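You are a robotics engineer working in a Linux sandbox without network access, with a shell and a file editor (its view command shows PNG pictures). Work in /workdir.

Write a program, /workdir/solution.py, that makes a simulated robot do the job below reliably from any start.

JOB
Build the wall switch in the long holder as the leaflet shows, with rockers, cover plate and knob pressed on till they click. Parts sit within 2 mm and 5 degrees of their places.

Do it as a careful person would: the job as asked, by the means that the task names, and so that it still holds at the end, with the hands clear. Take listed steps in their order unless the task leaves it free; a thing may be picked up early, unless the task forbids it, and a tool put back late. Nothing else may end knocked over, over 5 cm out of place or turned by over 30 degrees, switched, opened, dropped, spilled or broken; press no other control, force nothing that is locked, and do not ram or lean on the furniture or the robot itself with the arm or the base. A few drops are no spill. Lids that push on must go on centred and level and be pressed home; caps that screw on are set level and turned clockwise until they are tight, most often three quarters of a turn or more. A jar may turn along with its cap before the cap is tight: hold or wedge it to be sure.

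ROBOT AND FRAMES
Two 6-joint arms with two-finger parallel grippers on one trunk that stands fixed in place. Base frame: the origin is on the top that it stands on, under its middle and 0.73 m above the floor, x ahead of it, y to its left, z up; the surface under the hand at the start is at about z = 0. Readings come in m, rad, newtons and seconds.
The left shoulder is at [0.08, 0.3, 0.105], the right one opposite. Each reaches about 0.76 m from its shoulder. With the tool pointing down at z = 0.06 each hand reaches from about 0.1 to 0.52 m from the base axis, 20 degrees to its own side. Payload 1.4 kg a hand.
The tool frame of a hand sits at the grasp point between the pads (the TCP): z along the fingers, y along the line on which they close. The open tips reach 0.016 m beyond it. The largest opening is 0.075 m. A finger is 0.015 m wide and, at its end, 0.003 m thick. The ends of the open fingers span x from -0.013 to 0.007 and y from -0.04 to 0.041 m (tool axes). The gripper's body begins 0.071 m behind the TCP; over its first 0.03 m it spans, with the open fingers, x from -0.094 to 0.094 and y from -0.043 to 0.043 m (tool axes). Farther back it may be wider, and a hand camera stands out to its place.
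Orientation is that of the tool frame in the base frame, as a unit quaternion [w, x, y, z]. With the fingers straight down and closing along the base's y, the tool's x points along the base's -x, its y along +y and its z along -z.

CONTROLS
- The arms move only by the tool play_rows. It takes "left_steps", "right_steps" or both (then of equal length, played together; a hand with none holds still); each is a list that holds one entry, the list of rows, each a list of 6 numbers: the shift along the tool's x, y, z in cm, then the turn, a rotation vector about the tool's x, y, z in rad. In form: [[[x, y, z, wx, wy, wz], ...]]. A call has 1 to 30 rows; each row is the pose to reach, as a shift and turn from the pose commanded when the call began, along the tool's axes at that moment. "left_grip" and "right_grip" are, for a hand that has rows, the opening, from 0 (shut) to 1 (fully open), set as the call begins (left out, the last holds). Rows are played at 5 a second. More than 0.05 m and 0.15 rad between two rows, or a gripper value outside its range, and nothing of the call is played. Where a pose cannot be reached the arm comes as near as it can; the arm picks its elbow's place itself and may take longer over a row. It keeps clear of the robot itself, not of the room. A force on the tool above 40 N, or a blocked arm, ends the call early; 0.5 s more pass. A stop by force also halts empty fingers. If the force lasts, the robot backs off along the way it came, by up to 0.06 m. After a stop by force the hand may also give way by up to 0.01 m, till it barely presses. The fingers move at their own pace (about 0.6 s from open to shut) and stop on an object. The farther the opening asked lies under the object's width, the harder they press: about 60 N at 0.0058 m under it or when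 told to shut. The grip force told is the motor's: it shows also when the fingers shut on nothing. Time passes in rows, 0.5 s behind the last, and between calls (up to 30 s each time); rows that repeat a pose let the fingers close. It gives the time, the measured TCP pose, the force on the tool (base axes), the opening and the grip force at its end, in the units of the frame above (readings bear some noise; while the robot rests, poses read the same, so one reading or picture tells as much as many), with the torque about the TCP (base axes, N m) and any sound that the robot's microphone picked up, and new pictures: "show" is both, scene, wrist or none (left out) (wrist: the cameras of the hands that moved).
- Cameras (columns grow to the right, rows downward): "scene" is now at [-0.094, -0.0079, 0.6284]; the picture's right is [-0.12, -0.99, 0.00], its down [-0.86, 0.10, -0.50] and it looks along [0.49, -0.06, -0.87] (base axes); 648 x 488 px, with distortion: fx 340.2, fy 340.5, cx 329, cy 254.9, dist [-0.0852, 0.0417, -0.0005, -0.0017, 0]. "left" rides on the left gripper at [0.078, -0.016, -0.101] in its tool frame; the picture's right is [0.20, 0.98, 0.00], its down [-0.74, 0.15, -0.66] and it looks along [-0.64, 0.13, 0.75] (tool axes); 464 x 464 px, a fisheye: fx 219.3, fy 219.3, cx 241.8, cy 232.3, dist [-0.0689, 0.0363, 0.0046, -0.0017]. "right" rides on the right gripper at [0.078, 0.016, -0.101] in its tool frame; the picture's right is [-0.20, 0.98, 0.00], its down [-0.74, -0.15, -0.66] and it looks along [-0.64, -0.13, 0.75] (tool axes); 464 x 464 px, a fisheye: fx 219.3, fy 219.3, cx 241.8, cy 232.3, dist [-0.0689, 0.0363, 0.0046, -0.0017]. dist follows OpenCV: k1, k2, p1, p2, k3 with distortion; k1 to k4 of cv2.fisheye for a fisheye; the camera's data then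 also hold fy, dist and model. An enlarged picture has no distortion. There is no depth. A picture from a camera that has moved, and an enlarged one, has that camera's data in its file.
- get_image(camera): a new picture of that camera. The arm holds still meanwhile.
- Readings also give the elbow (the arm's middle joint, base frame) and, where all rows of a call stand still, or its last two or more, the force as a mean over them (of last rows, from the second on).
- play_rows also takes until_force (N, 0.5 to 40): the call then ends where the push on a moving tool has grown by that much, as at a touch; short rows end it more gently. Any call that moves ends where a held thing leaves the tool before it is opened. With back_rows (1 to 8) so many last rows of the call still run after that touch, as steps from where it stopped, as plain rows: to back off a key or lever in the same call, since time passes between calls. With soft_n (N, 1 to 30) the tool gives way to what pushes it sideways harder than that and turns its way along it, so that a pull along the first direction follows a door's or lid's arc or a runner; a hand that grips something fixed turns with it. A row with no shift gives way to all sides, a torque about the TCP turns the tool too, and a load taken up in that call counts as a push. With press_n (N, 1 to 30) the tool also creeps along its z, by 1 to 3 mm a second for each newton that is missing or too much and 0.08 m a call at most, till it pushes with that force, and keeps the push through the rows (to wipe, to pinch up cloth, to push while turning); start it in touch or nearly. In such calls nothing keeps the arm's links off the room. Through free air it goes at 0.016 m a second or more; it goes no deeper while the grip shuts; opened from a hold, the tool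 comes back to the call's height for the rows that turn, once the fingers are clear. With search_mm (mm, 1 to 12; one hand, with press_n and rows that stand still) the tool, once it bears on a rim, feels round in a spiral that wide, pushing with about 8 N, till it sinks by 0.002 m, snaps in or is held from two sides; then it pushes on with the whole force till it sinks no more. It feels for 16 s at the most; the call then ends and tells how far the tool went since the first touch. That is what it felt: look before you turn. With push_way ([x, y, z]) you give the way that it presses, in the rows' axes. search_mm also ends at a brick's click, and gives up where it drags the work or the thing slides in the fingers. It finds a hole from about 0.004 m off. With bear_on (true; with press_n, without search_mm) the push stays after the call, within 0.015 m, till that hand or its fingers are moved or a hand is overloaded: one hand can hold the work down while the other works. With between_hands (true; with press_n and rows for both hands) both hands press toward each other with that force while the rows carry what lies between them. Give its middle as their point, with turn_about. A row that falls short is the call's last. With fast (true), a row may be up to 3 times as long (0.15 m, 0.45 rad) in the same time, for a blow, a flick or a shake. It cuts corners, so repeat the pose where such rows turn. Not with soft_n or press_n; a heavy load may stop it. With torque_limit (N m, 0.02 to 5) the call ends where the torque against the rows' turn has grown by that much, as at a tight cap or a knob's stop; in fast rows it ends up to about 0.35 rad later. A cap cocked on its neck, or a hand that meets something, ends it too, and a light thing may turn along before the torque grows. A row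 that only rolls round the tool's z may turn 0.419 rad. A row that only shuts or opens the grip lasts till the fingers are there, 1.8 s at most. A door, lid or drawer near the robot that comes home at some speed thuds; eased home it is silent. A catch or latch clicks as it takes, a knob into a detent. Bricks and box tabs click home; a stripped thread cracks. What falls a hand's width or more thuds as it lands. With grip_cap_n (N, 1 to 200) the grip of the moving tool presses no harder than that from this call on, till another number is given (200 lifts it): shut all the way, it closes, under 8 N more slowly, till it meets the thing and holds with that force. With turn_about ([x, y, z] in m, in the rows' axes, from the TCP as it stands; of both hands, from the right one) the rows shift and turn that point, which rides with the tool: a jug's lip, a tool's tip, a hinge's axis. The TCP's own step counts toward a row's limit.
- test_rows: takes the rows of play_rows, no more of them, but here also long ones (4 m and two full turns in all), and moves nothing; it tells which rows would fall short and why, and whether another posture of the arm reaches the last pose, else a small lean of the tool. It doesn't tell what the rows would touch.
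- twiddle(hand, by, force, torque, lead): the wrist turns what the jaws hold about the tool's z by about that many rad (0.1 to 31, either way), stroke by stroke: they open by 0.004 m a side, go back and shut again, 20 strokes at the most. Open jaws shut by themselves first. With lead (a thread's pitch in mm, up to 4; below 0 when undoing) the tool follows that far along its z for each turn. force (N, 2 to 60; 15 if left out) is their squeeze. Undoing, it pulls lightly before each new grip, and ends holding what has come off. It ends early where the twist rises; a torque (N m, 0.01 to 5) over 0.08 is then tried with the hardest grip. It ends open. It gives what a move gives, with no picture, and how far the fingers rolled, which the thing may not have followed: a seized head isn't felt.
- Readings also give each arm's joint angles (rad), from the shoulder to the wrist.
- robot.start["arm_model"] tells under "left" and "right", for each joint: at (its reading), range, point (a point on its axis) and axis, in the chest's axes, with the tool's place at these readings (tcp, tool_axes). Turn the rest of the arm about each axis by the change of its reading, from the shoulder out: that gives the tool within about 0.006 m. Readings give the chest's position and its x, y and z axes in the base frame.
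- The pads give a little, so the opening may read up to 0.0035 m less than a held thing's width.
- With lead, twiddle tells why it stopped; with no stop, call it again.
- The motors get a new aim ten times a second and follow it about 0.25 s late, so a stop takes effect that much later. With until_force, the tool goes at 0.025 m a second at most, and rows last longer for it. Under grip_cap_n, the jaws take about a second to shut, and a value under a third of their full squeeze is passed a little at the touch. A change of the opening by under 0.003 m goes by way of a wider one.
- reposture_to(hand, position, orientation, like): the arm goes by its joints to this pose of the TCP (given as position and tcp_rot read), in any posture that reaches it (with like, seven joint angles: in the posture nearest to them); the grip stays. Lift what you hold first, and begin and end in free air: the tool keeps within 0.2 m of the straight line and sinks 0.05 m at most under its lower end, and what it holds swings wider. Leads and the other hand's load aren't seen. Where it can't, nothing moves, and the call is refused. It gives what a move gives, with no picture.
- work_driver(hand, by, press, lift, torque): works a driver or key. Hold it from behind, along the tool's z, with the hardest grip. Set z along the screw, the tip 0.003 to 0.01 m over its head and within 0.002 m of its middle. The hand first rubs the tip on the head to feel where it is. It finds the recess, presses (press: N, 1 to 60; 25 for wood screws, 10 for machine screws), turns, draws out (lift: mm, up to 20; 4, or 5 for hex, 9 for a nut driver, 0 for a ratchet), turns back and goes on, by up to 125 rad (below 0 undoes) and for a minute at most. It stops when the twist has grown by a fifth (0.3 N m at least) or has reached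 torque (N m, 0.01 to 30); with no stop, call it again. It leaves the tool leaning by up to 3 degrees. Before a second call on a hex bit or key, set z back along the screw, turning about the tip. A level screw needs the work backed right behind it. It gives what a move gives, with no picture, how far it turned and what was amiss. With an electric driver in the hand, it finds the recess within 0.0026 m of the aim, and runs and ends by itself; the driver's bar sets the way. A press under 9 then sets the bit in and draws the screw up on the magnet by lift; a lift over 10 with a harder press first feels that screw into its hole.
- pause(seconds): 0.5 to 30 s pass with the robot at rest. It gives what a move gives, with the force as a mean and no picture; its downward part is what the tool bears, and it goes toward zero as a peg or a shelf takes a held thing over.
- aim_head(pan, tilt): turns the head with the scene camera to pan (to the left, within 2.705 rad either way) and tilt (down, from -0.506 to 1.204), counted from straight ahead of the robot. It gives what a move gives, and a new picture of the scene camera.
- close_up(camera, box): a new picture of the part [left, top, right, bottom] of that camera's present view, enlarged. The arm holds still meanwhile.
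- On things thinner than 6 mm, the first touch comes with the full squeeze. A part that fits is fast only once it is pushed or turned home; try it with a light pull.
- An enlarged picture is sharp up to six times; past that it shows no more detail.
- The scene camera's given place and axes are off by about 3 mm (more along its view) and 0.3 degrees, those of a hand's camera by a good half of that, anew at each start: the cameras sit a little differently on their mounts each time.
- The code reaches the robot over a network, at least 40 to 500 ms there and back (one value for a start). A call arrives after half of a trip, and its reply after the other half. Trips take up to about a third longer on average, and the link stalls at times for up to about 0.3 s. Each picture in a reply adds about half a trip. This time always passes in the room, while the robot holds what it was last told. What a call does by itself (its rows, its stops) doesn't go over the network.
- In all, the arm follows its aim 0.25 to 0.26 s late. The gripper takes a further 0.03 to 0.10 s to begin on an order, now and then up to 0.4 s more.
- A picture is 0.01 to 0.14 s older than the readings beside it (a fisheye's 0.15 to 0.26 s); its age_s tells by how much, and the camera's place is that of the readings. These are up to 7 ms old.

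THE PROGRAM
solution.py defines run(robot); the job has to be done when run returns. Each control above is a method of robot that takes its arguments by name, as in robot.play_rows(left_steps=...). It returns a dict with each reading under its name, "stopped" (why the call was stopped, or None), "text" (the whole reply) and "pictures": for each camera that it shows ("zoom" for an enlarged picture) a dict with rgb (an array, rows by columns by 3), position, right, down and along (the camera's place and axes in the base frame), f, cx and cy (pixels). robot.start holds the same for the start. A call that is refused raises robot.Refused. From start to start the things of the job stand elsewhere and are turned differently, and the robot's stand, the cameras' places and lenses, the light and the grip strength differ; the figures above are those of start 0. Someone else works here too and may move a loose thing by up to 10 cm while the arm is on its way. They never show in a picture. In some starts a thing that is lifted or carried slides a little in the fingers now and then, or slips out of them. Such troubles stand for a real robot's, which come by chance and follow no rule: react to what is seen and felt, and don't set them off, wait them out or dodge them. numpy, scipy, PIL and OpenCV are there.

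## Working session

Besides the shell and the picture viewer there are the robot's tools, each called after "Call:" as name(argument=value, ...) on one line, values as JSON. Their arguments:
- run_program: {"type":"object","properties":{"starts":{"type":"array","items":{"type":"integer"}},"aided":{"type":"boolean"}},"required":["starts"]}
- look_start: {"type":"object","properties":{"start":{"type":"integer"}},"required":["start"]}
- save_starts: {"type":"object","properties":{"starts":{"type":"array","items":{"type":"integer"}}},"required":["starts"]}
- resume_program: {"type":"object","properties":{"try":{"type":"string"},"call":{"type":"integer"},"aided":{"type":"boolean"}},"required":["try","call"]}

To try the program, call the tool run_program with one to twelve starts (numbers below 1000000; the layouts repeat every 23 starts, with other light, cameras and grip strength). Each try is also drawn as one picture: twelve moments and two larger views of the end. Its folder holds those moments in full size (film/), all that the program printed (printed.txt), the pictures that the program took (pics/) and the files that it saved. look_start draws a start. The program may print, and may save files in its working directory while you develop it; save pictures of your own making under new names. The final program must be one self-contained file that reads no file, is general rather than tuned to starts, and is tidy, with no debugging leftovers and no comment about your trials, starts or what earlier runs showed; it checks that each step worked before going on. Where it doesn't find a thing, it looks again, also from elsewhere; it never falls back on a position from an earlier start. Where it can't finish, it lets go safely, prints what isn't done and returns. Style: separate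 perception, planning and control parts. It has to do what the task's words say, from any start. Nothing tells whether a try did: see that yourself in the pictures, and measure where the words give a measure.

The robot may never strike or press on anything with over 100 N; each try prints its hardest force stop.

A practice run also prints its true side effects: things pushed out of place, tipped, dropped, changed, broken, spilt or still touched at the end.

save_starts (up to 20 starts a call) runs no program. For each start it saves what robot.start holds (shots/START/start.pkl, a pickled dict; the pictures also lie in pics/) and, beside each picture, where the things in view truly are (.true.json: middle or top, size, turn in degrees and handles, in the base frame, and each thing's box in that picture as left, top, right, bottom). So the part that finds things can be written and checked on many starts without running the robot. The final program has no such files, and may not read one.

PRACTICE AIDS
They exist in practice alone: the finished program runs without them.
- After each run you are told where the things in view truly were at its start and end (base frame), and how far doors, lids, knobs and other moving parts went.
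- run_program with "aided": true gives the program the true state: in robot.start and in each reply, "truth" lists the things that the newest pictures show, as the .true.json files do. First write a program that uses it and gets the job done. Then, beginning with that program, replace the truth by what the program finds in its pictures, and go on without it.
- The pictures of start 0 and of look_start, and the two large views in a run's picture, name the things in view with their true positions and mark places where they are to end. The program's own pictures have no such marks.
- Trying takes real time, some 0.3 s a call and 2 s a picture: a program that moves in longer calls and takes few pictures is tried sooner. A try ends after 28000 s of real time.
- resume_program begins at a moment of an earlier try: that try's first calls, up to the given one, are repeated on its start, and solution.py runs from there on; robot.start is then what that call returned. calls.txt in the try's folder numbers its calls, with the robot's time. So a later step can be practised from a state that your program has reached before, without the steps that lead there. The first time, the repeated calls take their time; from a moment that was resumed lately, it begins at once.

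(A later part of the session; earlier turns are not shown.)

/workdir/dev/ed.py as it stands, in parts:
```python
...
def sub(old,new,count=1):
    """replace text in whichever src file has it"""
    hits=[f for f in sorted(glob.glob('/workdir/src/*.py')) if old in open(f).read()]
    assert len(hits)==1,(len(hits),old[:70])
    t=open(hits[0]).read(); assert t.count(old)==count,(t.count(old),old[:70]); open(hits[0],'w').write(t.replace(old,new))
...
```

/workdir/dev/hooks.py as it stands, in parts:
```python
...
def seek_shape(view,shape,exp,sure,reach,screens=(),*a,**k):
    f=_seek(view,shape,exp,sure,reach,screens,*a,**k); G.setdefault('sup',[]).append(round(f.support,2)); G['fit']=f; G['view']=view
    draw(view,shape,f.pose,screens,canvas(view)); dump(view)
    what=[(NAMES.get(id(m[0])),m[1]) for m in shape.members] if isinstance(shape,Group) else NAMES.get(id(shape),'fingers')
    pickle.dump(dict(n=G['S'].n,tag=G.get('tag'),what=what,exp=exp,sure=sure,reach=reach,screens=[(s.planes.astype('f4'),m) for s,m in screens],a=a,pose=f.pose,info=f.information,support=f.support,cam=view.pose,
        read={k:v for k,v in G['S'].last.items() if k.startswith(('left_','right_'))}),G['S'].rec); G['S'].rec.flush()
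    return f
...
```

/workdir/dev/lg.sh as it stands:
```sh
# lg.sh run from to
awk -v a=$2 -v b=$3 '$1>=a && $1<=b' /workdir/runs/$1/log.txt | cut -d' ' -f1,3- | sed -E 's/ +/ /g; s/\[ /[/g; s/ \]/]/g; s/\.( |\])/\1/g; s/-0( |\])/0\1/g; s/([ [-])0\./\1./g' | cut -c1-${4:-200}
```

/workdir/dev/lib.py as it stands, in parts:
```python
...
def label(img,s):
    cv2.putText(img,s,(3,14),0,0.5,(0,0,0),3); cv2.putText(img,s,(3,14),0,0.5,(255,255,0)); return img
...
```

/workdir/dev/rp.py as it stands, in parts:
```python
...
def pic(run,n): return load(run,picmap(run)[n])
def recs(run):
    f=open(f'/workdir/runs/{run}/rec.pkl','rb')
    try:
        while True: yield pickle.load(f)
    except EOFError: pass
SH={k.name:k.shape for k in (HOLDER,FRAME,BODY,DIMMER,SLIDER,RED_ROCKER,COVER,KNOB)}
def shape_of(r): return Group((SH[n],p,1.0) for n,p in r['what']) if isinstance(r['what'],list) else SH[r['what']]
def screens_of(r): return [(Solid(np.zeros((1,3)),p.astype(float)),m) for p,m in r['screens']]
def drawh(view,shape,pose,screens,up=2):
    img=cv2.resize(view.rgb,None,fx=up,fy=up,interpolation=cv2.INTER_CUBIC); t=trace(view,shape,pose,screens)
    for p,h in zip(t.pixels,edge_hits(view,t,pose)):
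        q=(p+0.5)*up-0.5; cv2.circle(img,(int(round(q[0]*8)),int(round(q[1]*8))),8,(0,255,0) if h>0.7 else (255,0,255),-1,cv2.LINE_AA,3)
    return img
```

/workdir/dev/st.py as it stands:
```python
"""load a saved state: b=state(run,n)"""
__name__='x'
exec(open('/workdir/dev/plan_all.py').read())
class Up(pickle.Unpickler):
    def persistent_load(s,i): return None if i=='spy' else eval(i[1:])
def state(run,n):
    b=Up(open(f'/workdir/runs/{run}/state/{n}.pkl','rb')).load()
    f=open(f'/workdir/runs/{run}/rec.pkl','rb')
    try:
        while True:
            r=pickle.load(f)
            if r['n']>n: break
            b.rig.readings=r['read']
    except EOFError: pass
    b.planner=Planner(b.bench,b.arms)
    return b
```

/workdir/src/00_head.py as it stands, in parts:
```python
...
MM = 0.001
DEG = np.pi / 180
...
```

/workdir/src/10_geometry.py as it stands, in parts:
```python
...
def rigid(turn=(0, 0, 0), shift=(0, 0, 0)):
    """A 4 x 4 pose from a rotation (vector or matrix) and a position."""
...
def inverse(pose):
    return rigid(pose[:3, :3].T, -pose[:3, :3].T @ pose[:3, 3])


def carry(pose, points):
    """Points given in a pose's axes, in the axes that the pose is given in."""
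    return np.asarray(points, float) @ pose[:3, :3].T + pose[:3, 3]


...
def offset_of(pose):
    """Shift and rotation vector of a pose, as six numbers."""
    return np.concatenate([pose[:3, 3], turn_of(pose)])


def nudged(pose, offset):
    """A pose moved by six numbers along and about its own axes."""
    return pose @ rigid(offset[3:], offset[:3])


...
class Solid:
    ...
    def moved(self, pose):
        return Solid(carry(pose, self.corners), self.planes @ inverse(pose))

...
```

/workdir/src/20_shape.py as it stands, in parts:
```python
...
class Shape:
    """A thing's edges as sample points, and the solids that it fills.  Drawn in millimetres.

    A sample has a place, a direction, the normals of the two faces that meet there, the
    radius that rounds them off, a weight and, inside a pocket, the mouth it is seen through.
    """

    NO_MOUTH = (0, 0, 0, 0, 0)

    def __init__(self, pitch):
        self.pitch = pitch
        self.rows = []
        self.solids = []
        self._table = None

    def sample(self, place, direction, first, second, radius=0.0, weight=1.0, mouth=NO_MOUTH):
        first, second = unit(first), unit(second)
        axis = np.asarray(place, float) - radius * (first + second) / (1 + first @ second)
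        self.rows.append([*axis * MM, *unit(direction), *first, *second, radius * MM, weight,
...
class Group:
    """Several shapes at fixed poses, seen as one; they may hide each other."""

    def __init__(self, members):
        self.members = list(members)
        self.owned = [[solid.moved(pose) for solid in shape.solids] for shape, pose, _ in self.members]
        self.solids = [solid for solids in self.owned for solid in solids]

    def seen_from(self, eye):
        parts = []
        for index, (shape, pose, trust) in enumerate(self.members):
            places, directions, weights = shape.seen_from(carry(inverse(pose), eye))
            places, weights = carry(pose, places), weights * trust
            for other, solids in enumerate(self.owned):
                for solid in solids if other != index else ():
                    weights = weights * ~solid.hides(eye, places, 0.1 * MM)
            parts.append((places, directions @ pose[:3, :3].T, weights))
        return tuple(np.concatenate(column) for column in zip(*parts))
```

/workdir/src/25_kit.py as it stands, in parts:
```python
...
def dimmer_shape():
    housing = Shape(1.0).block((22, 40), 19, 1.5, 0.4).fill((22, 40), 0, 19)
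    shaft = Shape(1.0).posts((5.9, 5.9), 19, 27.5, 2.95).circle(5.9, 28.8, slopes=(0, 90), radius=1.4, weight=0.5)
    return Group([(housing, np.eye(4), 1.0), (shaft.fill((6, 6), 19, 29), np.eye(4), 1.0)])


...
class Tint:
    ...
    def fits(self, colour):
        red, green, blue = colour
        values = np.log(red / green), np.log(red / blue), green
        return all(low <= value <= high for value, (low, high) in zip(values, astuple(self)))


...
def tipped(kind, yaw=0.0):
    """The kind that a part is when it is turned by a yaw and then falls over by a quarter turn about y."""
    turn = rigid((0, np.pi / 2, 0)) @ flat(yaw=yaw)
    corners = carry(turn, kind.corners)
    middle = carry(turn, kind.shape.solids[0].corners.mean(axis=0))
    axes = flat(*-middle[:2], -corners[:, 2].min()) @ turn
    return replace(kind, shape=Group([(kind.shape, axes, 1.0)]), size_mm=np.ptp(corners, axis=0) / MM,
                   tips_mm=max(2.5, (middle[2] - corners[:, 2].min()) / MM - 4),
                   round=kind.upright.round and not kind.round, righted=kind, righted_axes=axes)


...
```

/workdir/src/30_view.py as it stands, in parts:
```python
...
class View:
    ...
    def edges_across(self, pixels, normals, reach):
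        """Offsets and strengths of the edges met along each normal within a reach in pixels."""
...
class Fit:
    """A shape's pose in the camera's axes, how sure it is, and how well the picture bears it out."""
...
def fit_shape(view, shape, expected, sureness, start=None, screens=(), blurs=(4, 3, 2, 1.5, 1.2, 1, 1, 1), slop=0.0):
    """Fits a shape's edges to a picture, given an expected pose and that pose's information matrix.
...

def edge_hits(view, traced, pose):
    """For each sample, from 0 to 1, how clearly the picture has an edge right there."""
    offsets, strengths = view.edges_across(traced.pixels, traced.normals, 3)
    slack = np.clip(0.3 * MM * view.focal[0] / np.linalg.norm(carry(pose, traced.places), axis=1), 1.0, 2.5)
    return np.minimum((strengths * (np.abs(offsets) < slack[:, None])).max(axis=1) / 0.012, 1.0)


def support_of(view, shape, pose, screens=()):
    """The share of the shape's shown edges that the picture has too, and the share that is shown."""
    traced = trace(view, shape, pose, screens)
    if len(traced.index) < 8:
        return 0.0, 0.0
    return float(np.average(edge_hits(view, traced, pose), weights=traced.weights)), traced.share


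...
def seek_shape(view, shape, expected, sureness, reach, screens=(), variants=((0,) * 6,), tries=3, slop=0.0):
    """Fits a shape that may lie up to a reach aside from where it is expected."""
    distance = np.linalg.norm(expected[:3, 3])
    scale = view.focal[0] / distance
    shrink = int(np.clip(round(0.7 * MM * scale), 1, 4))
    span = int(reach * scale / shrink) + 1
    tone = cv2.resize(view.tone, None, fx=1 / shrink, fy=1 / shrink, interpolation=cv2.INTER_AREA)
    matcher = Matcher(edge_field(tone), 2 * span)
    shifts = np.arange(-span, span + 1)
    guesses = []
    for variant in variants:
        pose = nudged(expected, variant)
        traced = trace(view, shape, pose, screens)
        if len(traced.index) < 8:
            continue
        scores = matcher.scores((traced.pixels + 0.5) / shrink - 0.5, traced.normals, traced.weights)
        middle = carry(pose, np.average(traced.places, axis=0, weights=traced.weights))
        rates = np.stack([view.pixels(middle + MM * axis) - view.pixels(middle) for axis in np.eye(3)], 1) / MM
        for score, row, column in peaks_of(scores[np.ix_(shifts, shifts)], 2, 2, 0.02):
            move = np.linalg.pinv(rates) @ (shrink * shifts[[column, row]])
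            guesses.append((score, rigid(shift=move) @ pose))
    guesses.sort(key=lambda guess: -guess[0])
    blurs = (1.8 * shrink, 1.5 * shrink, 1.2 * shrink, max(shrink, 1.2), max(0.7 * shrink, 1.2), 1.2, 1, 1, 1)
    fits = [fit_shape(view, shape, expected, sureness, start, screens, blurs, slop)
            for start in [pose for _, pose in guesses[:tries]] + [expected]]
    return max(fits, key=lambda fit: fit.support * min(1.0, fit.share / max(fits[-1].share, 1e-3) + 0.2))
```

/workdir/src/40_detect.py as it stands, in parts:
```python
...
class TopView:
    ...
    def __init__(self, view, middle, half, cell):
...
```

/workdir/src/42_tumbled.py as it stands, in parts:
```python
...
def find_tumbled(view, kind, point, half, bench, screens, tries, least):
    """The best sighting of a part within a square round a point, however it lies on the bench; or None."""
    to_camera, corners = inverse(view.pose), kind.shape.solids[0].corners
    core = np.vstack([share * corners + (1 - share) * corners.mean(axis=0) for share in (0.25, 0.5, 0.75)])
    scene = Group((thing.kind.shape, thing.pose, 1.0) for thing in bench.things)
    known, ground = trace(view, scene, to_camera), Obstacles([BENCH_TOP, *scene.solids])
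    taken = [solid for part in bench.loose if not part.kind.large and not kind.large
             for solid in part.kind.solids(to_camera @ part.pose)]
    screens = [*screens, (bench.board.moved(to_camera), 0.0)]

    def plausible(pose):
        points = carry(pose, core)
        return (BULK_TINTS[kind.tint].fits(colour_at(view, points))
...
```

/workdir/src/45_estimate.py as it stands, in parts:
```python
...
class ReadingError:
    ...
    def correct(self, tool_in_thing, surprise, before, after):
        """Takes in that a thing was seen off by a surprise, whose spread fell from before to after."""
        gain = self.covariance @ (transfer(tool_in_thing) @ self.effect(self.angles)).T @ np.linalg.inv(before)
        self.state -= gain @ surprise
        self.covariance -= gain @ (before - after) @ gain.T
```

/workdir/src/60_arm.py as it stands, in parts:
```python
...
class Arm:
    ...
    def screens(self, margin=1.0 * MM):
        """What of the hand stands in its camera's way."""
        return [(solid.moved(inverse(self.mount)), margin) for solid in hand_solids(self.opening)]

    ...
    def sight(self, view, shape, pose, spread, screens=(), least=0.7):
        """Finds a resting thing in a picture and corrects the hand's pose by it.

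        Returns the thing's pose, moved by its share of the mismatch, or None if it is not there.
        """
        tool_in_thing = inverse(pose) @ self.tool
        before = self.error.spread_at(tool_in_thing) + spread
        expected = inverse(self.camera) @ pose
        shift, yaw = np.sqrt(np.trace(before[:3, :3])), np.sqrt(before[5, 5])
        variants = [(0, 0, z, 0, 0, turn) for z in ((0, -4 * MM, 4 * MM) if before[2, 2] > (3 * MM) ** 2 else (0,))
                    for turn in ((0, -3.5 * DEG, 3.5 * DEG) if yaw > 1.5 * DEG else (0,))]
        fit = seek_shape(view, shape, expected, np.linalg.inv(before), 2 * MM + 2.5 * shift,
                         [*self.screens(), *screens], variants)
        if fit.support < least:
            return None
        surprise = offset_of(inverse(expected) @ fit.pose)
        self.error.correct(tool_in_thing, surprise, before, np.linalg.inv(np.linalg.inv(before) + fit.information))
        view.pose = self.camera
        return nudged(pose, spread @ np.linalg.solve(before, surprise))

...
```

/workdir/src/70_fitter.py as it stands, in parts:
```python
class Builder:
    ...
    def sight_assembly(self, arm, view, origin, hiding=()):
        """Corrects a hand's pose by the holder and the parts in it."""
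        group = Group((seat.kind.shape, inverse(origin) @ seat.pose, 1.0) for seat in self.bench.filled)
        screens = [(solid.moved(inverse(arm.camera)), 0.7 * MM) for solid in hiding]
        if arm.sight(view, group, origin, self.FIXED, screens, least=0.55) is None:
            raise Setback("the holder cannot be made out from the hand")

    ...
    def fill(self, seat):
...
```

View /workdir/dev/m.png

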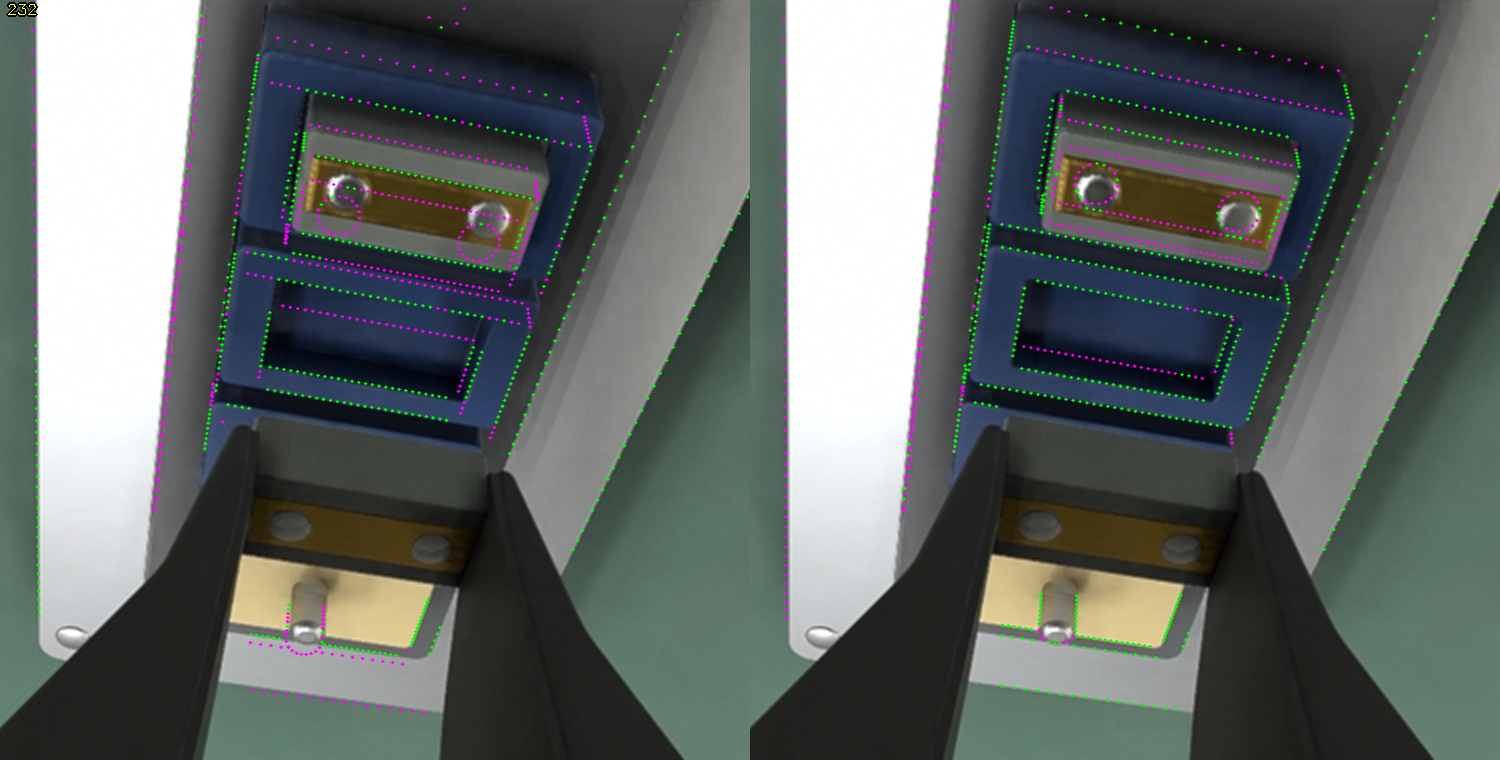

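```bash
cd /workdir; export OMP_NUM_THREADS=1 OPENBLAS_NUM_THREADS=1; cat dev/ed.py; cat > /tmp/e.py <<'E'
exec(open('/workdir/dev/ed.py').read())
sub('''    NO_MOUTH = (0, 0, 0, 0, 0)

''','''    NO_MOUTH = (0, 0, 0, 0, 0)
    play = 0.3 * MM    # how far an edge may lie from where it is drawn

''')
sub('''    def __init__(self, members):
        self.members = list(members)
        self.owned = [[solid.moved(pose) for solid in shape.solids] for shape, pose, _ in self.members]
''','''    def __init__(self, members, play=Shape.play):
        self.members, self.play = list(members), play
        self.owned = [[solid.moved(pose) for solid in shape.solids] for shape, pose in self.members]
''')
sub('''        for index, (shape, pose, trust) in enumerate(self.members):''','''        for index, (shape, pose) in enumerate(self.members):''')
sub('''            places, weights = carry(pose, places), weights * trust
''','''            places = carry(pose, places)
''')
sub('''Group([(housing, np.eye(4), 1.0), (shaft.fill((6, 6), 19, 29), np.eye(4), 1.0)])''','''Group([(housing, np.eye(4)), (shaft.fill((6, 6), 19, 29), np.eye(4))])''')
sub('Group([(kind.shape, axes, 1.0)])','Group([(kind.shape, axes)])')
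sub('Group((thing.kind.shape, thing.pose, 1.0) for','Group((thing.kind.shape, thing.pose) for')
sub('''group = Group((seat.kind.shape, inverse(origin) @ seat.pose, 1.0) for seat in self.bench.filled)''','''group = Group(((seat.kind.shape, inverse(origin) @ seat.pose) for seat in self.bench.filled), play=0.7 * MM)''')
sub('''least=0.55) is None''','''least=0.6) is None''')
sub('''def edge_hits(view, traced, pose):
    """For each sample, from 0 to 1, how clearly the picture has an edge right there."""
    offsets, strengths = view.edges_across(traced.pixels, traced.normals, 3)
    slack = np.clip(0.3 * MM * view.focal[0] / np.linalg.norm(carry(pose, traced.places), axis=1), 1.0, 2.5)
''','''def edge_hits(view, traced, pose, play=Shape.play):
    """For each sample, from 0 to 1, how clearly the picture has an edge right there."""
    offsets, strengths = view.edges_across(traced.pixels, traced.normals, 3)
    slack = np.clip(play * view.focal[0] / np.linalg.norm(carry(pose, traced.places), axis=1), 1.0, 2.5)
''')
sub('edge_hits(view, traced, pose), weights=traced.weights','edge_hits(view, traced, pose, shape.play), weights=traced.weights')
E
python /tmp/e.py; sed -i 's/Group((SH\[n\],p,1.0) for n,p in r\[.what.\])/Group(((SH[n],p) for n,p in r["what"]),0.7*MM)/; s/edge_hits(view,t,pose))/edge_hits(view,t,pose,shape.play))/' dev/rp.py
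cat > dev/t47.py <<'E'
exec(open('/workdir/dev/rp.py').read())
def hop(v,sh,f,r,sc,d,blurs):
    starts=[nudged(f.pose,np.r_[s*d*a,0,0,0]) for a in np.eye(3) for s in (-1,1)]
    return max([f]+[fit_shape(v,sh,r['exp'],r['sure'],s,sc,blurs) for s in starts],key=lambda f:f.support)
for run in sys.argv[1:]:
    run=run.split('/')[-1]; out=[]; n=0
    for r in recs(run):
        if isinstance(r['what'],list) and r['what'][0][0]=='holder':
            n+=1
            if r['support']<0.8:
                v=pic(run,r['n']); sh=shape_of(r); sc=screens_of(r)
                f=seek_shape(v,sh,r['exp'],r['sure'],r['reach'],sc,*r['a'])
                d0=np.linalg.norm((f.pose-r['pose'])[:3,3])/MM
                if f.support<0.86 or d0>1:
                    t=f"{r['n']} {r['tag']}:{r['support']:.2f}>{f.support:.2f} d{d0:.1f}"
                    for g in (hop(v,sh,f,r,sc,3.5*MM,(3,2.5,2,1.5,1.2,1,1)),hop(v,sh,f,r,sc,3.5*MM,(2,2,1.5,1.5,1.2,1,1)),seek_shape(v,sh,r['exp'],r['sure'],r['reach'],sc,[(0,0,z*MM,0,t*DEG,0) for z in (0,-3,3) for t in (-1,0,1)],8)):
                        t+=f" [{g.support:.2f} {np.linalg.norm((g.pose-f.pose)[:3,3])/MM:.1f}]"
                    out.append(t)
    print(run,n,'\n   '.join(out),flush=True)
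E
(python dev/t47.py runs/025_* > /tmp/a.txt &  python dev/t47.py runs/023_* > /tmp/b.txt; wait); cat /tmp/a.txt /tmp/b.txt | cut -c1-200
```

```text
import glob
def sub(old,new,count=1):
    """replace text in whichever src file has it"""
    hits=[f for f in sorted(glob.glob('/workdir/src/*.py')) if old in open(f).read()]
    assert len(hits)==1,(len(hits),old[:70])
    t=open(hits[0]).read(); assert t.count(old)==count,(t.count(old),old[:70]); open(hits[0],'w').write(t.replace(old,new))
def between(start,end,new):
    """replace from start up to (not including) end"""
    hits=[f for f in sorted(glob.glob('/workdir/src/*.py')) if start in open(f).read()]
    assert len(hits)==1,(len(hits),start)
    t=open(hits[0]).read(); assert t.count(start)==1,start; i=t.index(start); j=t.index(end,i+1) if end else len(t)
    open(hits[0],'w').write(t[:i]+new+t[j:])
025_start55 61 
025_start82 70 315 watch:0.78>0.84 d0.0 [0.84 0.0] [0.87 1.2] [0.84 0.0]
   319 inspect:0.68>0.83 d0.0 [0.84 0.2] [0.83 0.0] [0.83 0.0]
025_start83 65 
025_start84 56 
025_start85 71 32 wake:0.80>0.80 d0.0 [0.80 0.0] [0.81 0.9] [0.80 0.6]
025_start86 67 38 watch:0.75>0.80 d1.7 [0.98 3.6] [0.98 3.6] [0.90 4.0]
   301 watch:0.78>0.86 d0.0 [0.86 0.1] [0.86 0.0] [0.86 0.0]
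025_start87 73 
025_start88 77 232 watch:0.52>0.91 d3.3 [0.91 0.0] [0.91 0.0] [0.91 0.0]
025_start89 72 
025_start90 68 
025_start91 69 315 watch:0.66>0.99 d1.2 [0.99 0.0] [0.99 0.0] [0.99 0.0]
025_start94 71 
023_start58 76 405 watch:0.78>0.83 d0.0 [0.83 0.0] [0.83 0.0] [0.83 0.0]
023_start59 121 312 watch:0.79>0.85 d0.0 [0.87 0.0] [0.85 0.0] [0.86 0.0]
   422 watch:0.68>0.84 d0.0 [0.84 0.0] [0.84 0.0] [0.84 0.0]
023_start60 68 26 wake:0.63>0.63 d0.0 [0.63 0.1] [0.64 0.2] [0.63 0.1]
   313 watch:0.76>0.82 d0.0 [0.82 0.0] [0.82 0.0] [0.82 0.0]
   321 watch:0.79>0.85 d0.0 [0.85 0.0] [0.85 0.0] [0.85 0.0]
   325 watch:0.76>0.83 d0.0 [0.84 0.0] [0.84 0.0] [0.83 0.0]
   327 watch:0.79>0.84 d0.0 [0.85 0.0] [0.85 0.0] [0.84 0.0]
023_start61 149 63 hunt:0.68>0.75 d0.0 [0.75 0.0] [0.75 0.0] [0.75 0.0]
   66 reconsider:0.63>0.71 d0.0 [0.71 0.0] [0.71 0.0] [0.71 0.0]
   90 hunt:0.68>0.70 d0.0 [0.70 0.0] [0.71 0.1] [0.70 0.0]
   93 reconsider:0.67>0.70 d0.0 [0.70 0.3] [0.70 0.1] [0.71 0.2]
023_start62 24 32 wake:0.78>0.78 d0.0 [0.78 0.0] [0.79 0.5] [0.57 8.7]
   57 watch:0.74>0.80 d0.0 [0.97 5.7] [0.87 2.8] [0.96 4.6]
023_start63 72 325 watch:0.73>0.79 d0.0 [0.80 0.1] [0.82 0.6] [0.80 0.0]
023_start64 72 368 watch:0.77>0.82 d0.0 [0.82 0.0] [0.82 0.0] [0.82 0.0]
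023_start65 70 52 watch:0.79>0.96 d1.1 [0.98 0.0] [0.98 0.0] [0.98 0.0]
   380 watch:0.78>0.84 d0.0 [0.84 0.0] [0.84 0.0] [0.84 0.0]
023_start66 60 
023_start67 70 
023_start68 94 106 wake:0.62>0.69 d0.0 [0.92 6.1] [0.89 6.1] [0.92 6.1]
023_start71 56 59 hunt:0.72>0.73 d0.0 [0.73 0.0] [0.73 0.0] [0.73 0.0]
   62 reconsider:0.76>0.78 d0.0 [0.78 0.0] [0.78 0.0] [0.78 0.0]
```

```bash
cd /workdir; cat > /tmp/e.py <<'E'
exec(open('/workdir/dev/ed.py').read())
sub('''    return max(fits, key=lambda fit: fit.support * min(1.0, fit.share / max(fits[-1].share, 1e-3) + 0.2))
''','''    return max(fits, key=lambda fit: fit.support * min(1.0, fit.share / max(fits[-1].share, 1e-3) + 0.2))


def best_nearby(view, shape, fit, expected, sureness, screens):
    """A fit, or a clearly better one next to it: among parallel edges it may have caught on the wrong ones."""
    starts = [fit.pose @ rigid(shift=step * axis) for axis in np.eye(3) for step in (-3.5 * MM, 3.5 * MM)]
    rival = max((fit_shape(view, shape, expected, sureness, start, screens, (3, 2.5, 2, 1.5, 1.2, 1, 1))
                 for start in starts), key=lambda fit: fit.support)
    return rival if rival.support > fit.support + 0.05 else fit
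''')
sub('''        fit = seek_shape(view, shape, expected, np.linalg.inv(before), 2 * MM + 2.5 * shift,
                         [*self.screens(), *screens], variants)
        if fit.support < least:
            return None
        surprise = offset_of(inverse(expected) @ fit.pose)
        self.error.correct(tool_in_thing, surprise, before, np.linalg.inv(np.linalg.inv(before) + fit.information))
''','''        sureness, screens = np.linalg.inv(before), [*self.screens(), *screens]
        fit = seek_shape(view, shape, expected, sureness, 2 * MM + 2.5 * shift, screens, variants)
        if 0.4 < fit.support < 0.9:
            fit = best_nearby(view, shape, fit, expected, sureness, screens)
        if fit.support < least:
            return None
        surprise = offset_of(inverse(expected) @ fit.pose)
        self.error.correct(tool_in_thing, surprise, before, np.linalg.inv(sureness + fit.information))
''')
E
python /tmp/e.py; bash dev/lg.sh 025_start85 355 440 | cut -c1-190; R=runs/025_start85/dbg; ls $R | awk -F. '$1>=365 && $1<=420' | tr '\n' ' '
```

```text
355 bring [.93] hold [-.3 0 -.2 0 -.3 0]
357 watch insert [.94, .81] miss [-.4 -.5 31.2 .3 .7 1.2] hold [-.3 0 -.3 0 -.3 0] jump [-.3 .1 -1.9 .3 -.3 0] Fz 1.9
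359 watch line_up [.89, .79] miss [-1.3 .4 10.1 .1 -.2 0] hold [-.4 0 -.3 .1 0 0] jump [-.1 .4 -.1 0 0 0] Fz 1.0
361 watch line_up [.88, .79] miss [.3 .3 8.2 0 -.3 -.2] hold [-.4 0 -.3 .1 .1 0] jump [0 .1 .1 0 0 0] Fz .9
362 # heard: snap
362 PUSH white rocker True
365 CONFIRM white rocker [.74, .88] [-.1 -.1 .7 -.4 1.1 -.2] 
365 == 12 cover plate
365 LEG left plate 306,500 .90 turn 180 lean 0 cant 0 open 75 cost .0 .1s
367 locate [.79] miss [-9.2 -6.6 83 -.5 2.1 .7] moved [1.8 3.8 -.5] jump [6.9 -3.6 .3 .7 1.8 -.1]
369 locate [.74] miss [-1.4 -.8 26.2 .3 .1 0] moved [-.1 1.9 .1] jump [1.7 -.2 -.4 -.1 .4 0]
371 locate [.72] miss [-1.6 -1.8 .1 .4 0 .2] moved [1.2 .5 -.2] jump [.5 .5 -.1 -.3 0 0]
373 got 58.9 hold [1.8 0 0 0 -.2 0] err [-.4 -6.3 -.1 2.6 -1.4 -4.4]
375 bring [.54, .61, .6] hold [1.8 0 0 0 -.2 0]
377 !! SETBACK in watch : the cover plate cannot be made out in the fingers [.56, .56, .66]
378 park [200 240 0 0 0 -90] lean -0
381 bring [.68, .68, .68] hold [4.3 -.1 .6 -.3 .9 .1]
383 # stopped in row 1 (left hand): the held thing left the tool; the commanded pose is now the measured one stopped in row 1 (left hand): the held thing left the tool; the commanded pose is
383 !! SETBACK in set_down : the left arm was stopped: stopped in row 1 (left hand): the held thing left the tool; the commanded pose is now the measured one []
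388 tumbled head plate 199,237 .87 merit 494 7s
389 tumbled head plate 199,237 .90 merit 558 7s
391 tumbled head plate 199,237 .92 merit 604 7s
392 tumbled head plate 199,237 .92 merit 604 7s
393 tumbled head plate 199,237 .93 merit 623 7s
394 tumbled head plate 199,237 .95 merit 653 7s
395 tumbled head plate 199,237 .94 merit 635 7s
396 tumbled head plate 199,237 .99 merit 580 7s
398 tumbled hand plate 196,240 .89 merit 545 8s
398 tumbled hand plate 196,240 .89 merit 546 9s
398 HUNTED ['plate 196,240 .89'] truth []
398 LEG left plate 196,240 .89 turn 0 lean 0 cant 0 open 75 cost .0 .1s
400 tumbled hand plate 198,243 .94 merit 494 8s
400 tumbled hand plate 198,243 .94 merit 490 9s
401 locate [.94] miss [.6 1.3 84.5 -.4 -.6 .8] moved [1.6 -.8 -.1] jump [-.1 -1.2 -.9 .3 0 0]
407 tumbled head plate 199,321 .92 merit 535 8s
408 tumbled head plate 199,321 .93 merit 551 7s
410 tumbled head plate 199,321 .95 merit 596 7s
411 tumbled head plate 199,321 .94 merit 571 7s
413 tumbled head plate 199,321 .94 merit 574 7s
414 tumbled head plate 199,321 .95 merit 595 7s
414 wake left err [-12.3 3.4 1.3 .2 -3.6 -4.3] [.21]
416 tumbled hand plate 196,320 .92 merit 571 9s
416 tumbled hand plate 196,320 .92 merit 570 9s
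416 HUNTED ['plate 196,320 .92'] truth []
416 !! SETBACK in locate : the cover plate is not where it was seen []
416 LEG left plate 196,320 .92 turn 0 lean 0 cant 0 open 75 cost 1.7 .1s
419 tumbled hand plate 198,325 .95 merit 517 9s
419 tumbled hand plate 198,325 .95 merit 518 9s
420 locate [.95] miss [-2.1 2.1 83.7 .2 -1 .8] moved [4 -1.1 -.2] jump [-.4 -1 -.5 .2 0 0]
422 locate [.96] miss [0 .8 27.5 -.2 -.1 0] moved [.5 -.9 .1] jump [.5 1.2 -.8 -.4 .2 0]
424 locate [.97] miss [-.3 -.6 1.1 -.5 -.6 -.1] moved [0 -.9 .1] jump [.4 .8 -.1 -.3 .1 -.1]
426 locate [.98] miss [-1.1 -.2 .1 -.4 .1 -.1] moved [-.1 -.6 -.1] jump [.1 .5 0 -.2 0 -.1]
428 got 59.0 hold [1.8 0 .8 0 -.3 0] err [-2.1 -1.5 -.6 -4.1 -.2 -4.4]
431 bring [.82] hold [1.7 .1 .8 .9 -.1 0]
433 watch insert [.84, .84] miss [-2.8 .7 43.5 -.2 .5 .3] hold [1.8 .1 .7 1 -.3 -.1] jump [-.8 .3 -1.8 0 -.1 -.1] Fz .2
435 watch line_up [.91, .82] miss [.5 -.5 22.6 -.3 .3 .3] hold [1.7 .2 .7 .4 -.2 0] jump [.2 .4 .2 0 -.1 0] Fz .6
437 watch push_home [.92, .89] miss [.1 -.5 1.5 -.1 .2 .2] hold [1.6 .2 .9 .1 -.1 0] jump [-.2 .1 -.2 .1 0 .1] Fz 5.1
438 # heard: snap
438 PUSH cover plate True
365.jpg 367.jpg 369.jpg 371.jpg 375.jpg 377.jpg 381.jpg 388.jpg 389.jpg 390.jpg 391.jpg 392.jpg 393.jpg 394.jpg 395.jpg 396.jpg 398.jpg 400.jpg 401.jpg 403.jpg 406.jpg 407.jpg 408.jpg 409.jpg 410.jpg 411.jpg 412.jpg 413.jpg 414.jpg 416.jpg 419.jpg 420.jpg 
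```

```bash
cd /workdir; cat > dev/t46.py <<'E'
exec(open('/workdir/dev/rp.py').read())
run=sys.argv[1]; ims={}
for r in recs(run):
    if str(r['n']) in sys.argv[2:] and not(isinstance(r['what'],list) and r['what'][0][0]=='holder'):
        v=pic(run,r['n']); print(r['n'],r['support'],o6(inverse(r['exp'])@r['pose'])); ims.setdefault(r['n'],label(cv2.resize(drawh(v,shape_of(r),r['pose'],screens_of(r),2),(640,640),interpolation=cv2.INTER_AREA),str(r['n'])))
ims=list(ims.values())
cv2.imwrite('dev/m.png',np.vstack([np.hstack(ims[k:k+3]) for k in range(0,len(ims),3)])[...,::-1])
E
python dev/t46.py 025_start85 367 371 375 377 381 433
```

```text
367 0.793843791397982 [11.53  9.38  0.46  0.82 -1.77 -0.52]
371 0.7179571458076902 [ 1.72 -0.03 -0.1  -0.33  0.03 -0.2 ]
375 0.5403881567480701 [-0.35 -0.08  0.31 -0.88 -0.41  0.03]
375 0.6117273009251499 [ 2.98 -0.17  0.6  -0.84  1.53  0.32]
375 0.5992580099863919 [ 2.98 -0.17  0.58 -0.85  1.51  0.3 ]
377 0.5592367385141404 [-2.03  0.08 -1.6  -0.28  2.44  0.31]
377 0.5592367385141404 [-2.03  0.08 -1.6  -0.28  2.44  0.31]
377 0.6596999724370478 [ 2.92 -0.11  0.18 -0.63  1.32  0.22]
381 0.675177617184288 [ 2.47 -0.11  0.56 -0.34  1.02  0.14]
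381 0.675177617184288 [ 2.47 -0.11  0.56 -0.34  1.02  0.14]
381 0.6761123491759239 [ 2.45 -0.11  0.57 -0.34  1.01  0.14]
433 0.8362188063125816 [ 0.11  0.12 -0.09  0.96 -0.18 -0.08]
```

View /workdir/dev/m.png

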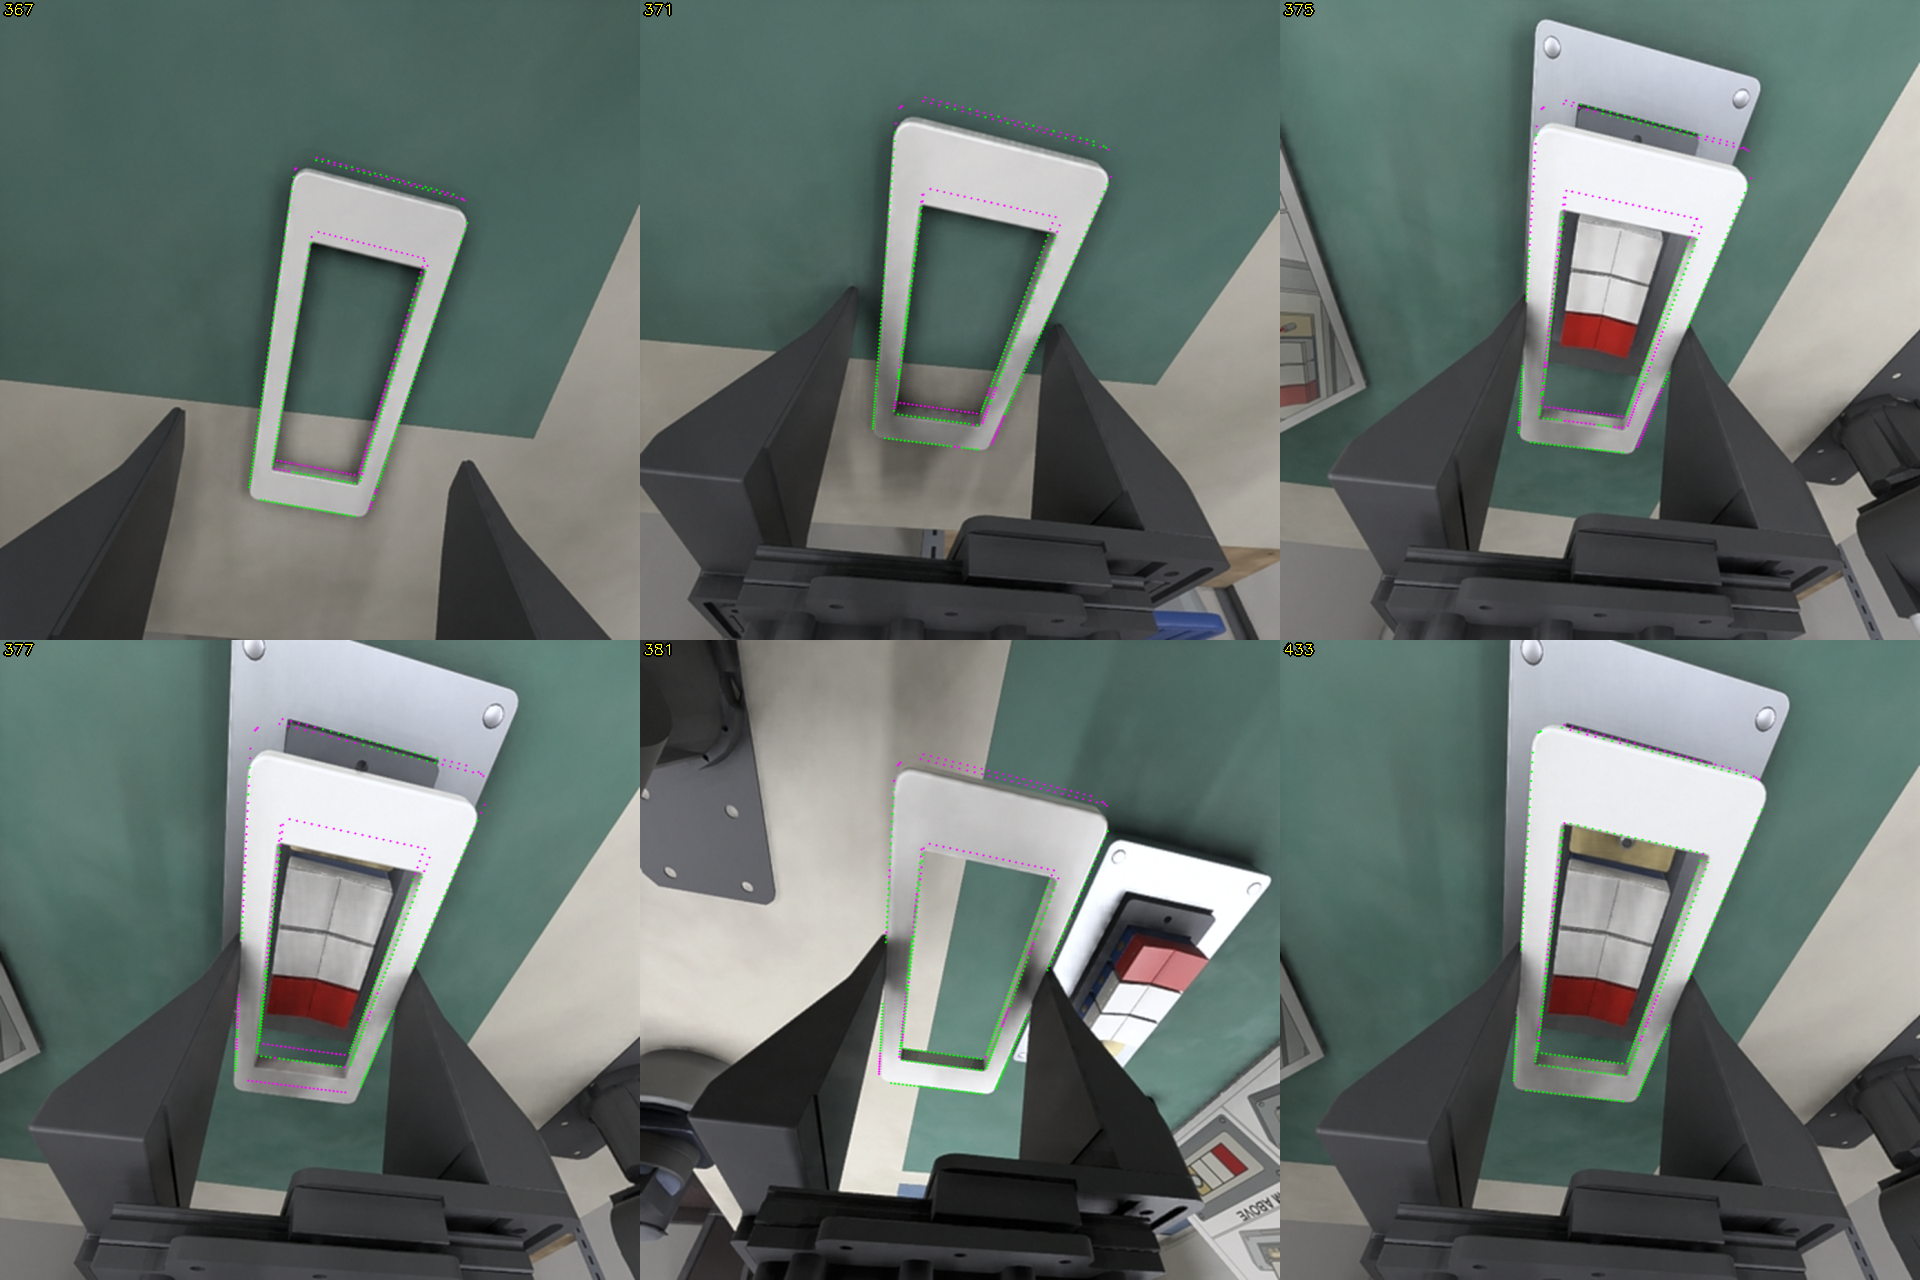

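```bash
cd /workdir; export OMP_NUM_THREADS=1 OPENBLAS_NUM_THREADS=1; cat > dev/t49.py <<'E'
exec(open('/workdir/dev/rp.py').read())
tot=0
for run in sys.argv[1:]:
    run=run.split('/')[-1]; out=[]; n=0; seen=set()
    for r in recs(run):
        if isinstance(r['what'],str) and r['what'] in SH and 0.4<r['support']<0.85 and (r['n'] not in seen):
            n+=1; seen.add(r['n'])
            v=pic(run,r['n']); sh=shape_of(r); sc=screens_of(r)
            f=g=Fit(r['pose'],r['info'],r['support'],1); t=''
            for k in range(3):
                h=best_nearby(v,sh,g,r['exp'],r['sure'],sc)
                if h is g: break
                g=h; t+=f">{g.support:.2f}"
            if t: out.append(f"{r['n']} {r['tag']} {r['what'].split()[-1]} {r['support']:.2f}{t} {o6(inverse(f.pose)@g.pose)[:3].round(1)}")
    print(run,n,'\n   '.join(out),flush=True)
E
(python dev/t49.py runs/025_* > /tmp/a.txt &  python dev/t49.py runs/023_* > /tmp/b.txt; wait); cat /tmp/a.txt /tmp/b.txt | cut -c1-200 | sed -E 's/ +/ /g'
```

```text
025_start55 7 181 watch slider 0.77>0.86 [1.3 0.2 0.9]
 208 watch slider 0.81>0.94 [ 2.5 -0.4 1.5]
 210 watch slider 0.78>0.95 [ 2.6 -0.4 1.6]
 277 watch rocker 0.78>0.83 [-0.1 0. -0.1]
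025_start82 3 
025_start83 6 177 watch slider 0.76>0.93 [-1.8 0.2 2.6]
025_start84 0 
025_start85 13 161 bring body 0.77>0.89 [-0. 0.5 1.4]
 231 watch slider 0.85>0.96 [ 0.5 0. -0.2]
 278 watch slider 0.84>0.99 [-0.3 0.1 -0.1]
 367 locate plate 0.79>0.89 [ 3.1 0.2 -2.1]
 369 locate plate 0.74>0.98 [ 4.4 0.2 -1.8]
 371 locate plate 0.72>0.96 [ 4.5 0.2 -1.3]
 375 bring plate 0.54>0.73>0.79 [ 4.9 0.1 -1. ]
 377 watch plate 0.56>0.87 [ 6.6 -0.1 1. ]
 381 bring plate 0.68>0.88 [ 2.4 0.2 -1.1]
025_start86 4 243 inspect rocker 0.82>0.96 [0.6 0.1 1. ]
025_start87 6 208 watch slider 0.84>0.91 [ 1. -0.1 0.9]
 262 bring slider 0.78>0.92 [ 0. 0.1 -0.1]
 285 watch slider 0.85>0.94 [-0.2 0.1 0.8]
025_start88 14 119 bring body 0.68>0.95 [ 1.9 -0.1 -1. ]
 210 watch slider 0.79>0.95 [ 0. -0. 0.2]
 361 bring rocker 0.84>0.91 [-0.2 -0. 0.4]
 451 inspect plate 0.84>0.94 [-0.1 -0. -0.3]
025_start89 5 
025_start90 3 215 bring slider 0.81>0.93 [0.2 0.4 1.6]
 296 locate rocker 0.84>0.89 [-0. -0. -0.1]
025_start91 13 189 watch slider 0.83>0.89 [-0.1 -0. -0.2]
025_start94 4 255 bring slider 0.62>0.70 [-0.1 0.8 -0.3]
023_start58 16 60 bring frame 0.45>0.51>0.59>0.95 [ -4.4 -0.2 -12.8]
 253 watch slider 0.77>0.86 [ 0.8 -0.1 1.5]
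 276 watch slider 0.78>0.90 [-1.2 -0.2 1.9]
 278 watch slider 0.77>0.92 [-1.2 -0.1 2. ]
023_start59 9 
023_start60 15 63 watch body 0.63>0.69 [-2.3 0. -2.4]
023_start61 3 271 watch slider 0.81>0.97 [0.2 0. 0.3]
 306 watch slider 0.83>0.93 [-0.1 0. 0.2]
 394 inspect plate 0.78>0.84 [-0.1 -0. -0.2]
023_start62 1 43 locate frame 0.68>0.91 [-0.1 -6.7 0.2]
023_start63 14 233 watch slider 0.78>0.95 [-1.9 0.2 1.5]
 235 watch slider 0.79>0.95 [-1.7 0.2 1.3]
 237 watch slider 0.80>0.95 [-1.7 0.2 1.3]
023_start64 6 
023_start65 10 221 watch slider 0.78>0.94 [ 0.3 -0.1 0.1]
023_start66 6 28 locate frame 0.54>0.99 [ 0.8 1.9 10. ]
023_start67 0 
023_start68 11 228 watch slider 0.84>0.96 [1.4 0.1 1.1]
 254 watch slider 0.84>0.95 [1.5 0.1 1.2]
 291 watch slider 0.83>0.93 [ 2.2 -0. 2.8]
023_start71 1 
```

```bash
cd /workdir; for x in "025_start55 174 186" "025_start55 202 214" "023_start63 229 243" "023_start68 284 296" "025_start83 171 183" "023_start58 270 282"; do bash dev/lg.sh $x 140 | grep -v locate; echo; done
```

```text
177 got 26.6 hold [.8 0 -.3 0 -.5 0] err [7.4 -.7 .8 1 -.3 -1.7]
179 bring [.77, .77, .77] hold [1 0 -1 -.1 -.9 -.1]
181 watch insert [.77, .77, .77, .87] miss [1.4 -1.3 29.4 .1 -.3 -.2] hold [1.1 -.1 -1.1 0 -1.4 0] jump [-2.5 .2 -1.7 -.6 -.9 .5] Fz .2
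183 watch line_up [.86, .82] miss [1.1 0 8.3 .1 -.7 0] hold [1 0 -1 .1 -.9 0] jump [-.6 .3 .5 -.1 .1 0] Fz .7
185 watch line_up [.84, .78] miss [.4 .1 8.1 .3 -.2 .1] hold [1 .1 -1 .1 -.7 0] jump [0 0 .1 0 0 0] Fz 1.5

203 got 26.9 hold [-.4 0 1 0 -.6 0] err [1.8 1.6 -.8 .4 -.8 -2.7]
206 bring [.87] hold [-.2 .1 .4 -.1 -1.1 0]
208 watch insert [.81, .88] miss [4.8 -3.1 22.6 -.3 -2.5 -.5] hold [-.1 .1 .4 -.1 -1.4 0] jump [6.3 2.3 1.8 -.4 1.9 .2] Fz .9
210 watch line_up [.78, .78, 1.0, .83] miss [6.3 -.6 7.4 .3 -31.5 .1] hold [4.9 -.5 -.4 .2 -32.6 -.1] jump [1.1 .2 -.4 -.1 .3 -.1] Fz .7
210 !! SETBACK in line_up : the contact slider has shifted too far in the fingers []
211 park [199 -61 1 -13 -3 -150] lean 45
213 bring [.96] hold [4.9 -.2 -.4 -.1 -32.6 0]

229 got 26.7 hold [-1.2 0 .1 0 .7 0] err [-.1 -2.5 2.1 -.5 2 -5.1]
231 bring [.91] hold [-1.2 0 0 .3 1 -.2]
233 watch insert [.78, .78, .78, .88] miss [5.7 -1.6 21 -.3 -1.9 .2] hold [-1.3 0 0 .3 1.1 -.2] jump [3.3 1.2 2.9 .2 1.1 -.1] Fz -.4
235 watch line_up [.79, .79, .79, .86] miss [.5 1 9.5 .5 -.5 .1] hold [-1.4 0 0 .2 1.5 -.1] jump [.4 -.6 -.7 .2 .2 -.1] Fz 1.0
237 watch line_up [.8, .8, .8, .89] miss [.1 .3 8.8 .1 -.3 .2] hold [-1.4 0 0 .2 1.7 -.1] jump [.2 .1 .3 0 .1 -.1] Fz -.5
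239 watch push_home [.91, .82] miss [-.5 .6 .7 .2 .4 .2] hold [-1.3 0 .1 .2 1.2 -.2] jump [.3 -.6 -.9 .1 0 0] Fz 6.7
239 PUSH contact slider True
242 CONFIRM contact slider [.85, .96] [0 -.1 .2 .2 1 0] 
242 == 9 red rocker
242 LEG left red 231,-37 .96 turn 0 lean 0 cant 0 open 56 cost .0 .1s

287 got 27.0 hold [.3 0 1.3 0 -.2 0] err [1.1 5.9 -.1 -1.3 -1.2 .5]
289 bring [.96] hold [.4 -.1 1.2 .1 -.7 0]
291 watch insert [.83, .88] miss [.2 0 27.1 -.7 .4 .9] hold [.5 0 1.2 .1 -1.4 0] jump [-2.3 1.6 -1 .5 -.5 .2] Fz .0
293 watch line_up [.95, .89] miss [-.7 -.2 9 -.3 .4 .1] hold [.6 0 1.2 .1 -1.7 -.1] jump [.6 -.3 -.2 .2 0 0] Fz .2
295 watch line_up [.96, .9] miss [1.1 .4 8.8 .1 .2 0] hold [.6 0 1.2 .1 -1.9 -.1] jump [.2 0 -.4 0 -.1 0] Fz .4

173 got 26.9 hold [.5 0 .9 0 -.4 0] err [-.3 -1.7 2.8 .3 -1.7 .5]
175 bring [.94] hold [.5 -.1 .9 0 .1 0]
177 watch insert [.76, .76, .76, .83] miss [-.8 .3 28.3 .2 .5 -.3] hold [.5 -.2 .9 -.2 .2 0] jump [-1.4 .4 -.3 0 0 .4] Fz .2
179 watch line_up [.97, .88] miss [-.9 -.5 8.2 -.2 .9 -.2] hold [.4 -.1 .8 0 1 0] jump [.7 -.1 0 .2 .2 0] Fz .4
181 watch line_up [.94, .89] miss [-.3 .4 8.3 -.2 .3 -.1] hold [.3 -.1 .8 0 1.4 -.1] jump [.2 0 .1 0 .1 .1] Fz .8
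183 watch push_home [.95, .87] miss [-.6 .5 1.2 -.2 -.1 -.1] hold [.4 -.2 .9 0 .9 -.1] jump [.3 .1 0 0 .1 -.1] Fz 3.9
183 PUSH contact slider True

272 bring [.9] hold [-.4 .3 1.1 .2 5.3 0]
274 watch insert [.86, .92] miss [.1 -2.1 27.1 -.6 -1.8 -.1] hold [-.5 .2 1.1 .1 5.9 0] jump [.5 .3 .5 -.4 .6 .2] Fz .8
276 watch line_up [.78, .86] miss [1.4 .3 9 .3 -1 .1] hold [-.5 .3 1.1 0 6.4 .1] jump [.9 0 .1 .1 .3 .1] Fz 1.9
278 watch line_up [.77, .88] miss [-.2 -.3 8 0 -.2 .3] hold [-.5 .2 1.1 0 6.9 .1] jump [-.3 -.1 -.3 .1 0 -.1] Fz 1.2
280 watch push_home [.93, .87] miss [-1.1 -.2 1.7 .1 7.8 .3] hold [.8 .1 .6 0 -1.3 .1] jump [.6 0 -.3 0 .2 .1] Fz 7.1
282 watch push_home [.93, .84] miss [-1 -.1 1.7 .1 7.9 .3] hold [.8 .1 .6 -.1 -1.4 .2] jump [-.3 -.1 -.3 .1 0 -.1] Fz 10.5
282 PUSH contact slider True
```

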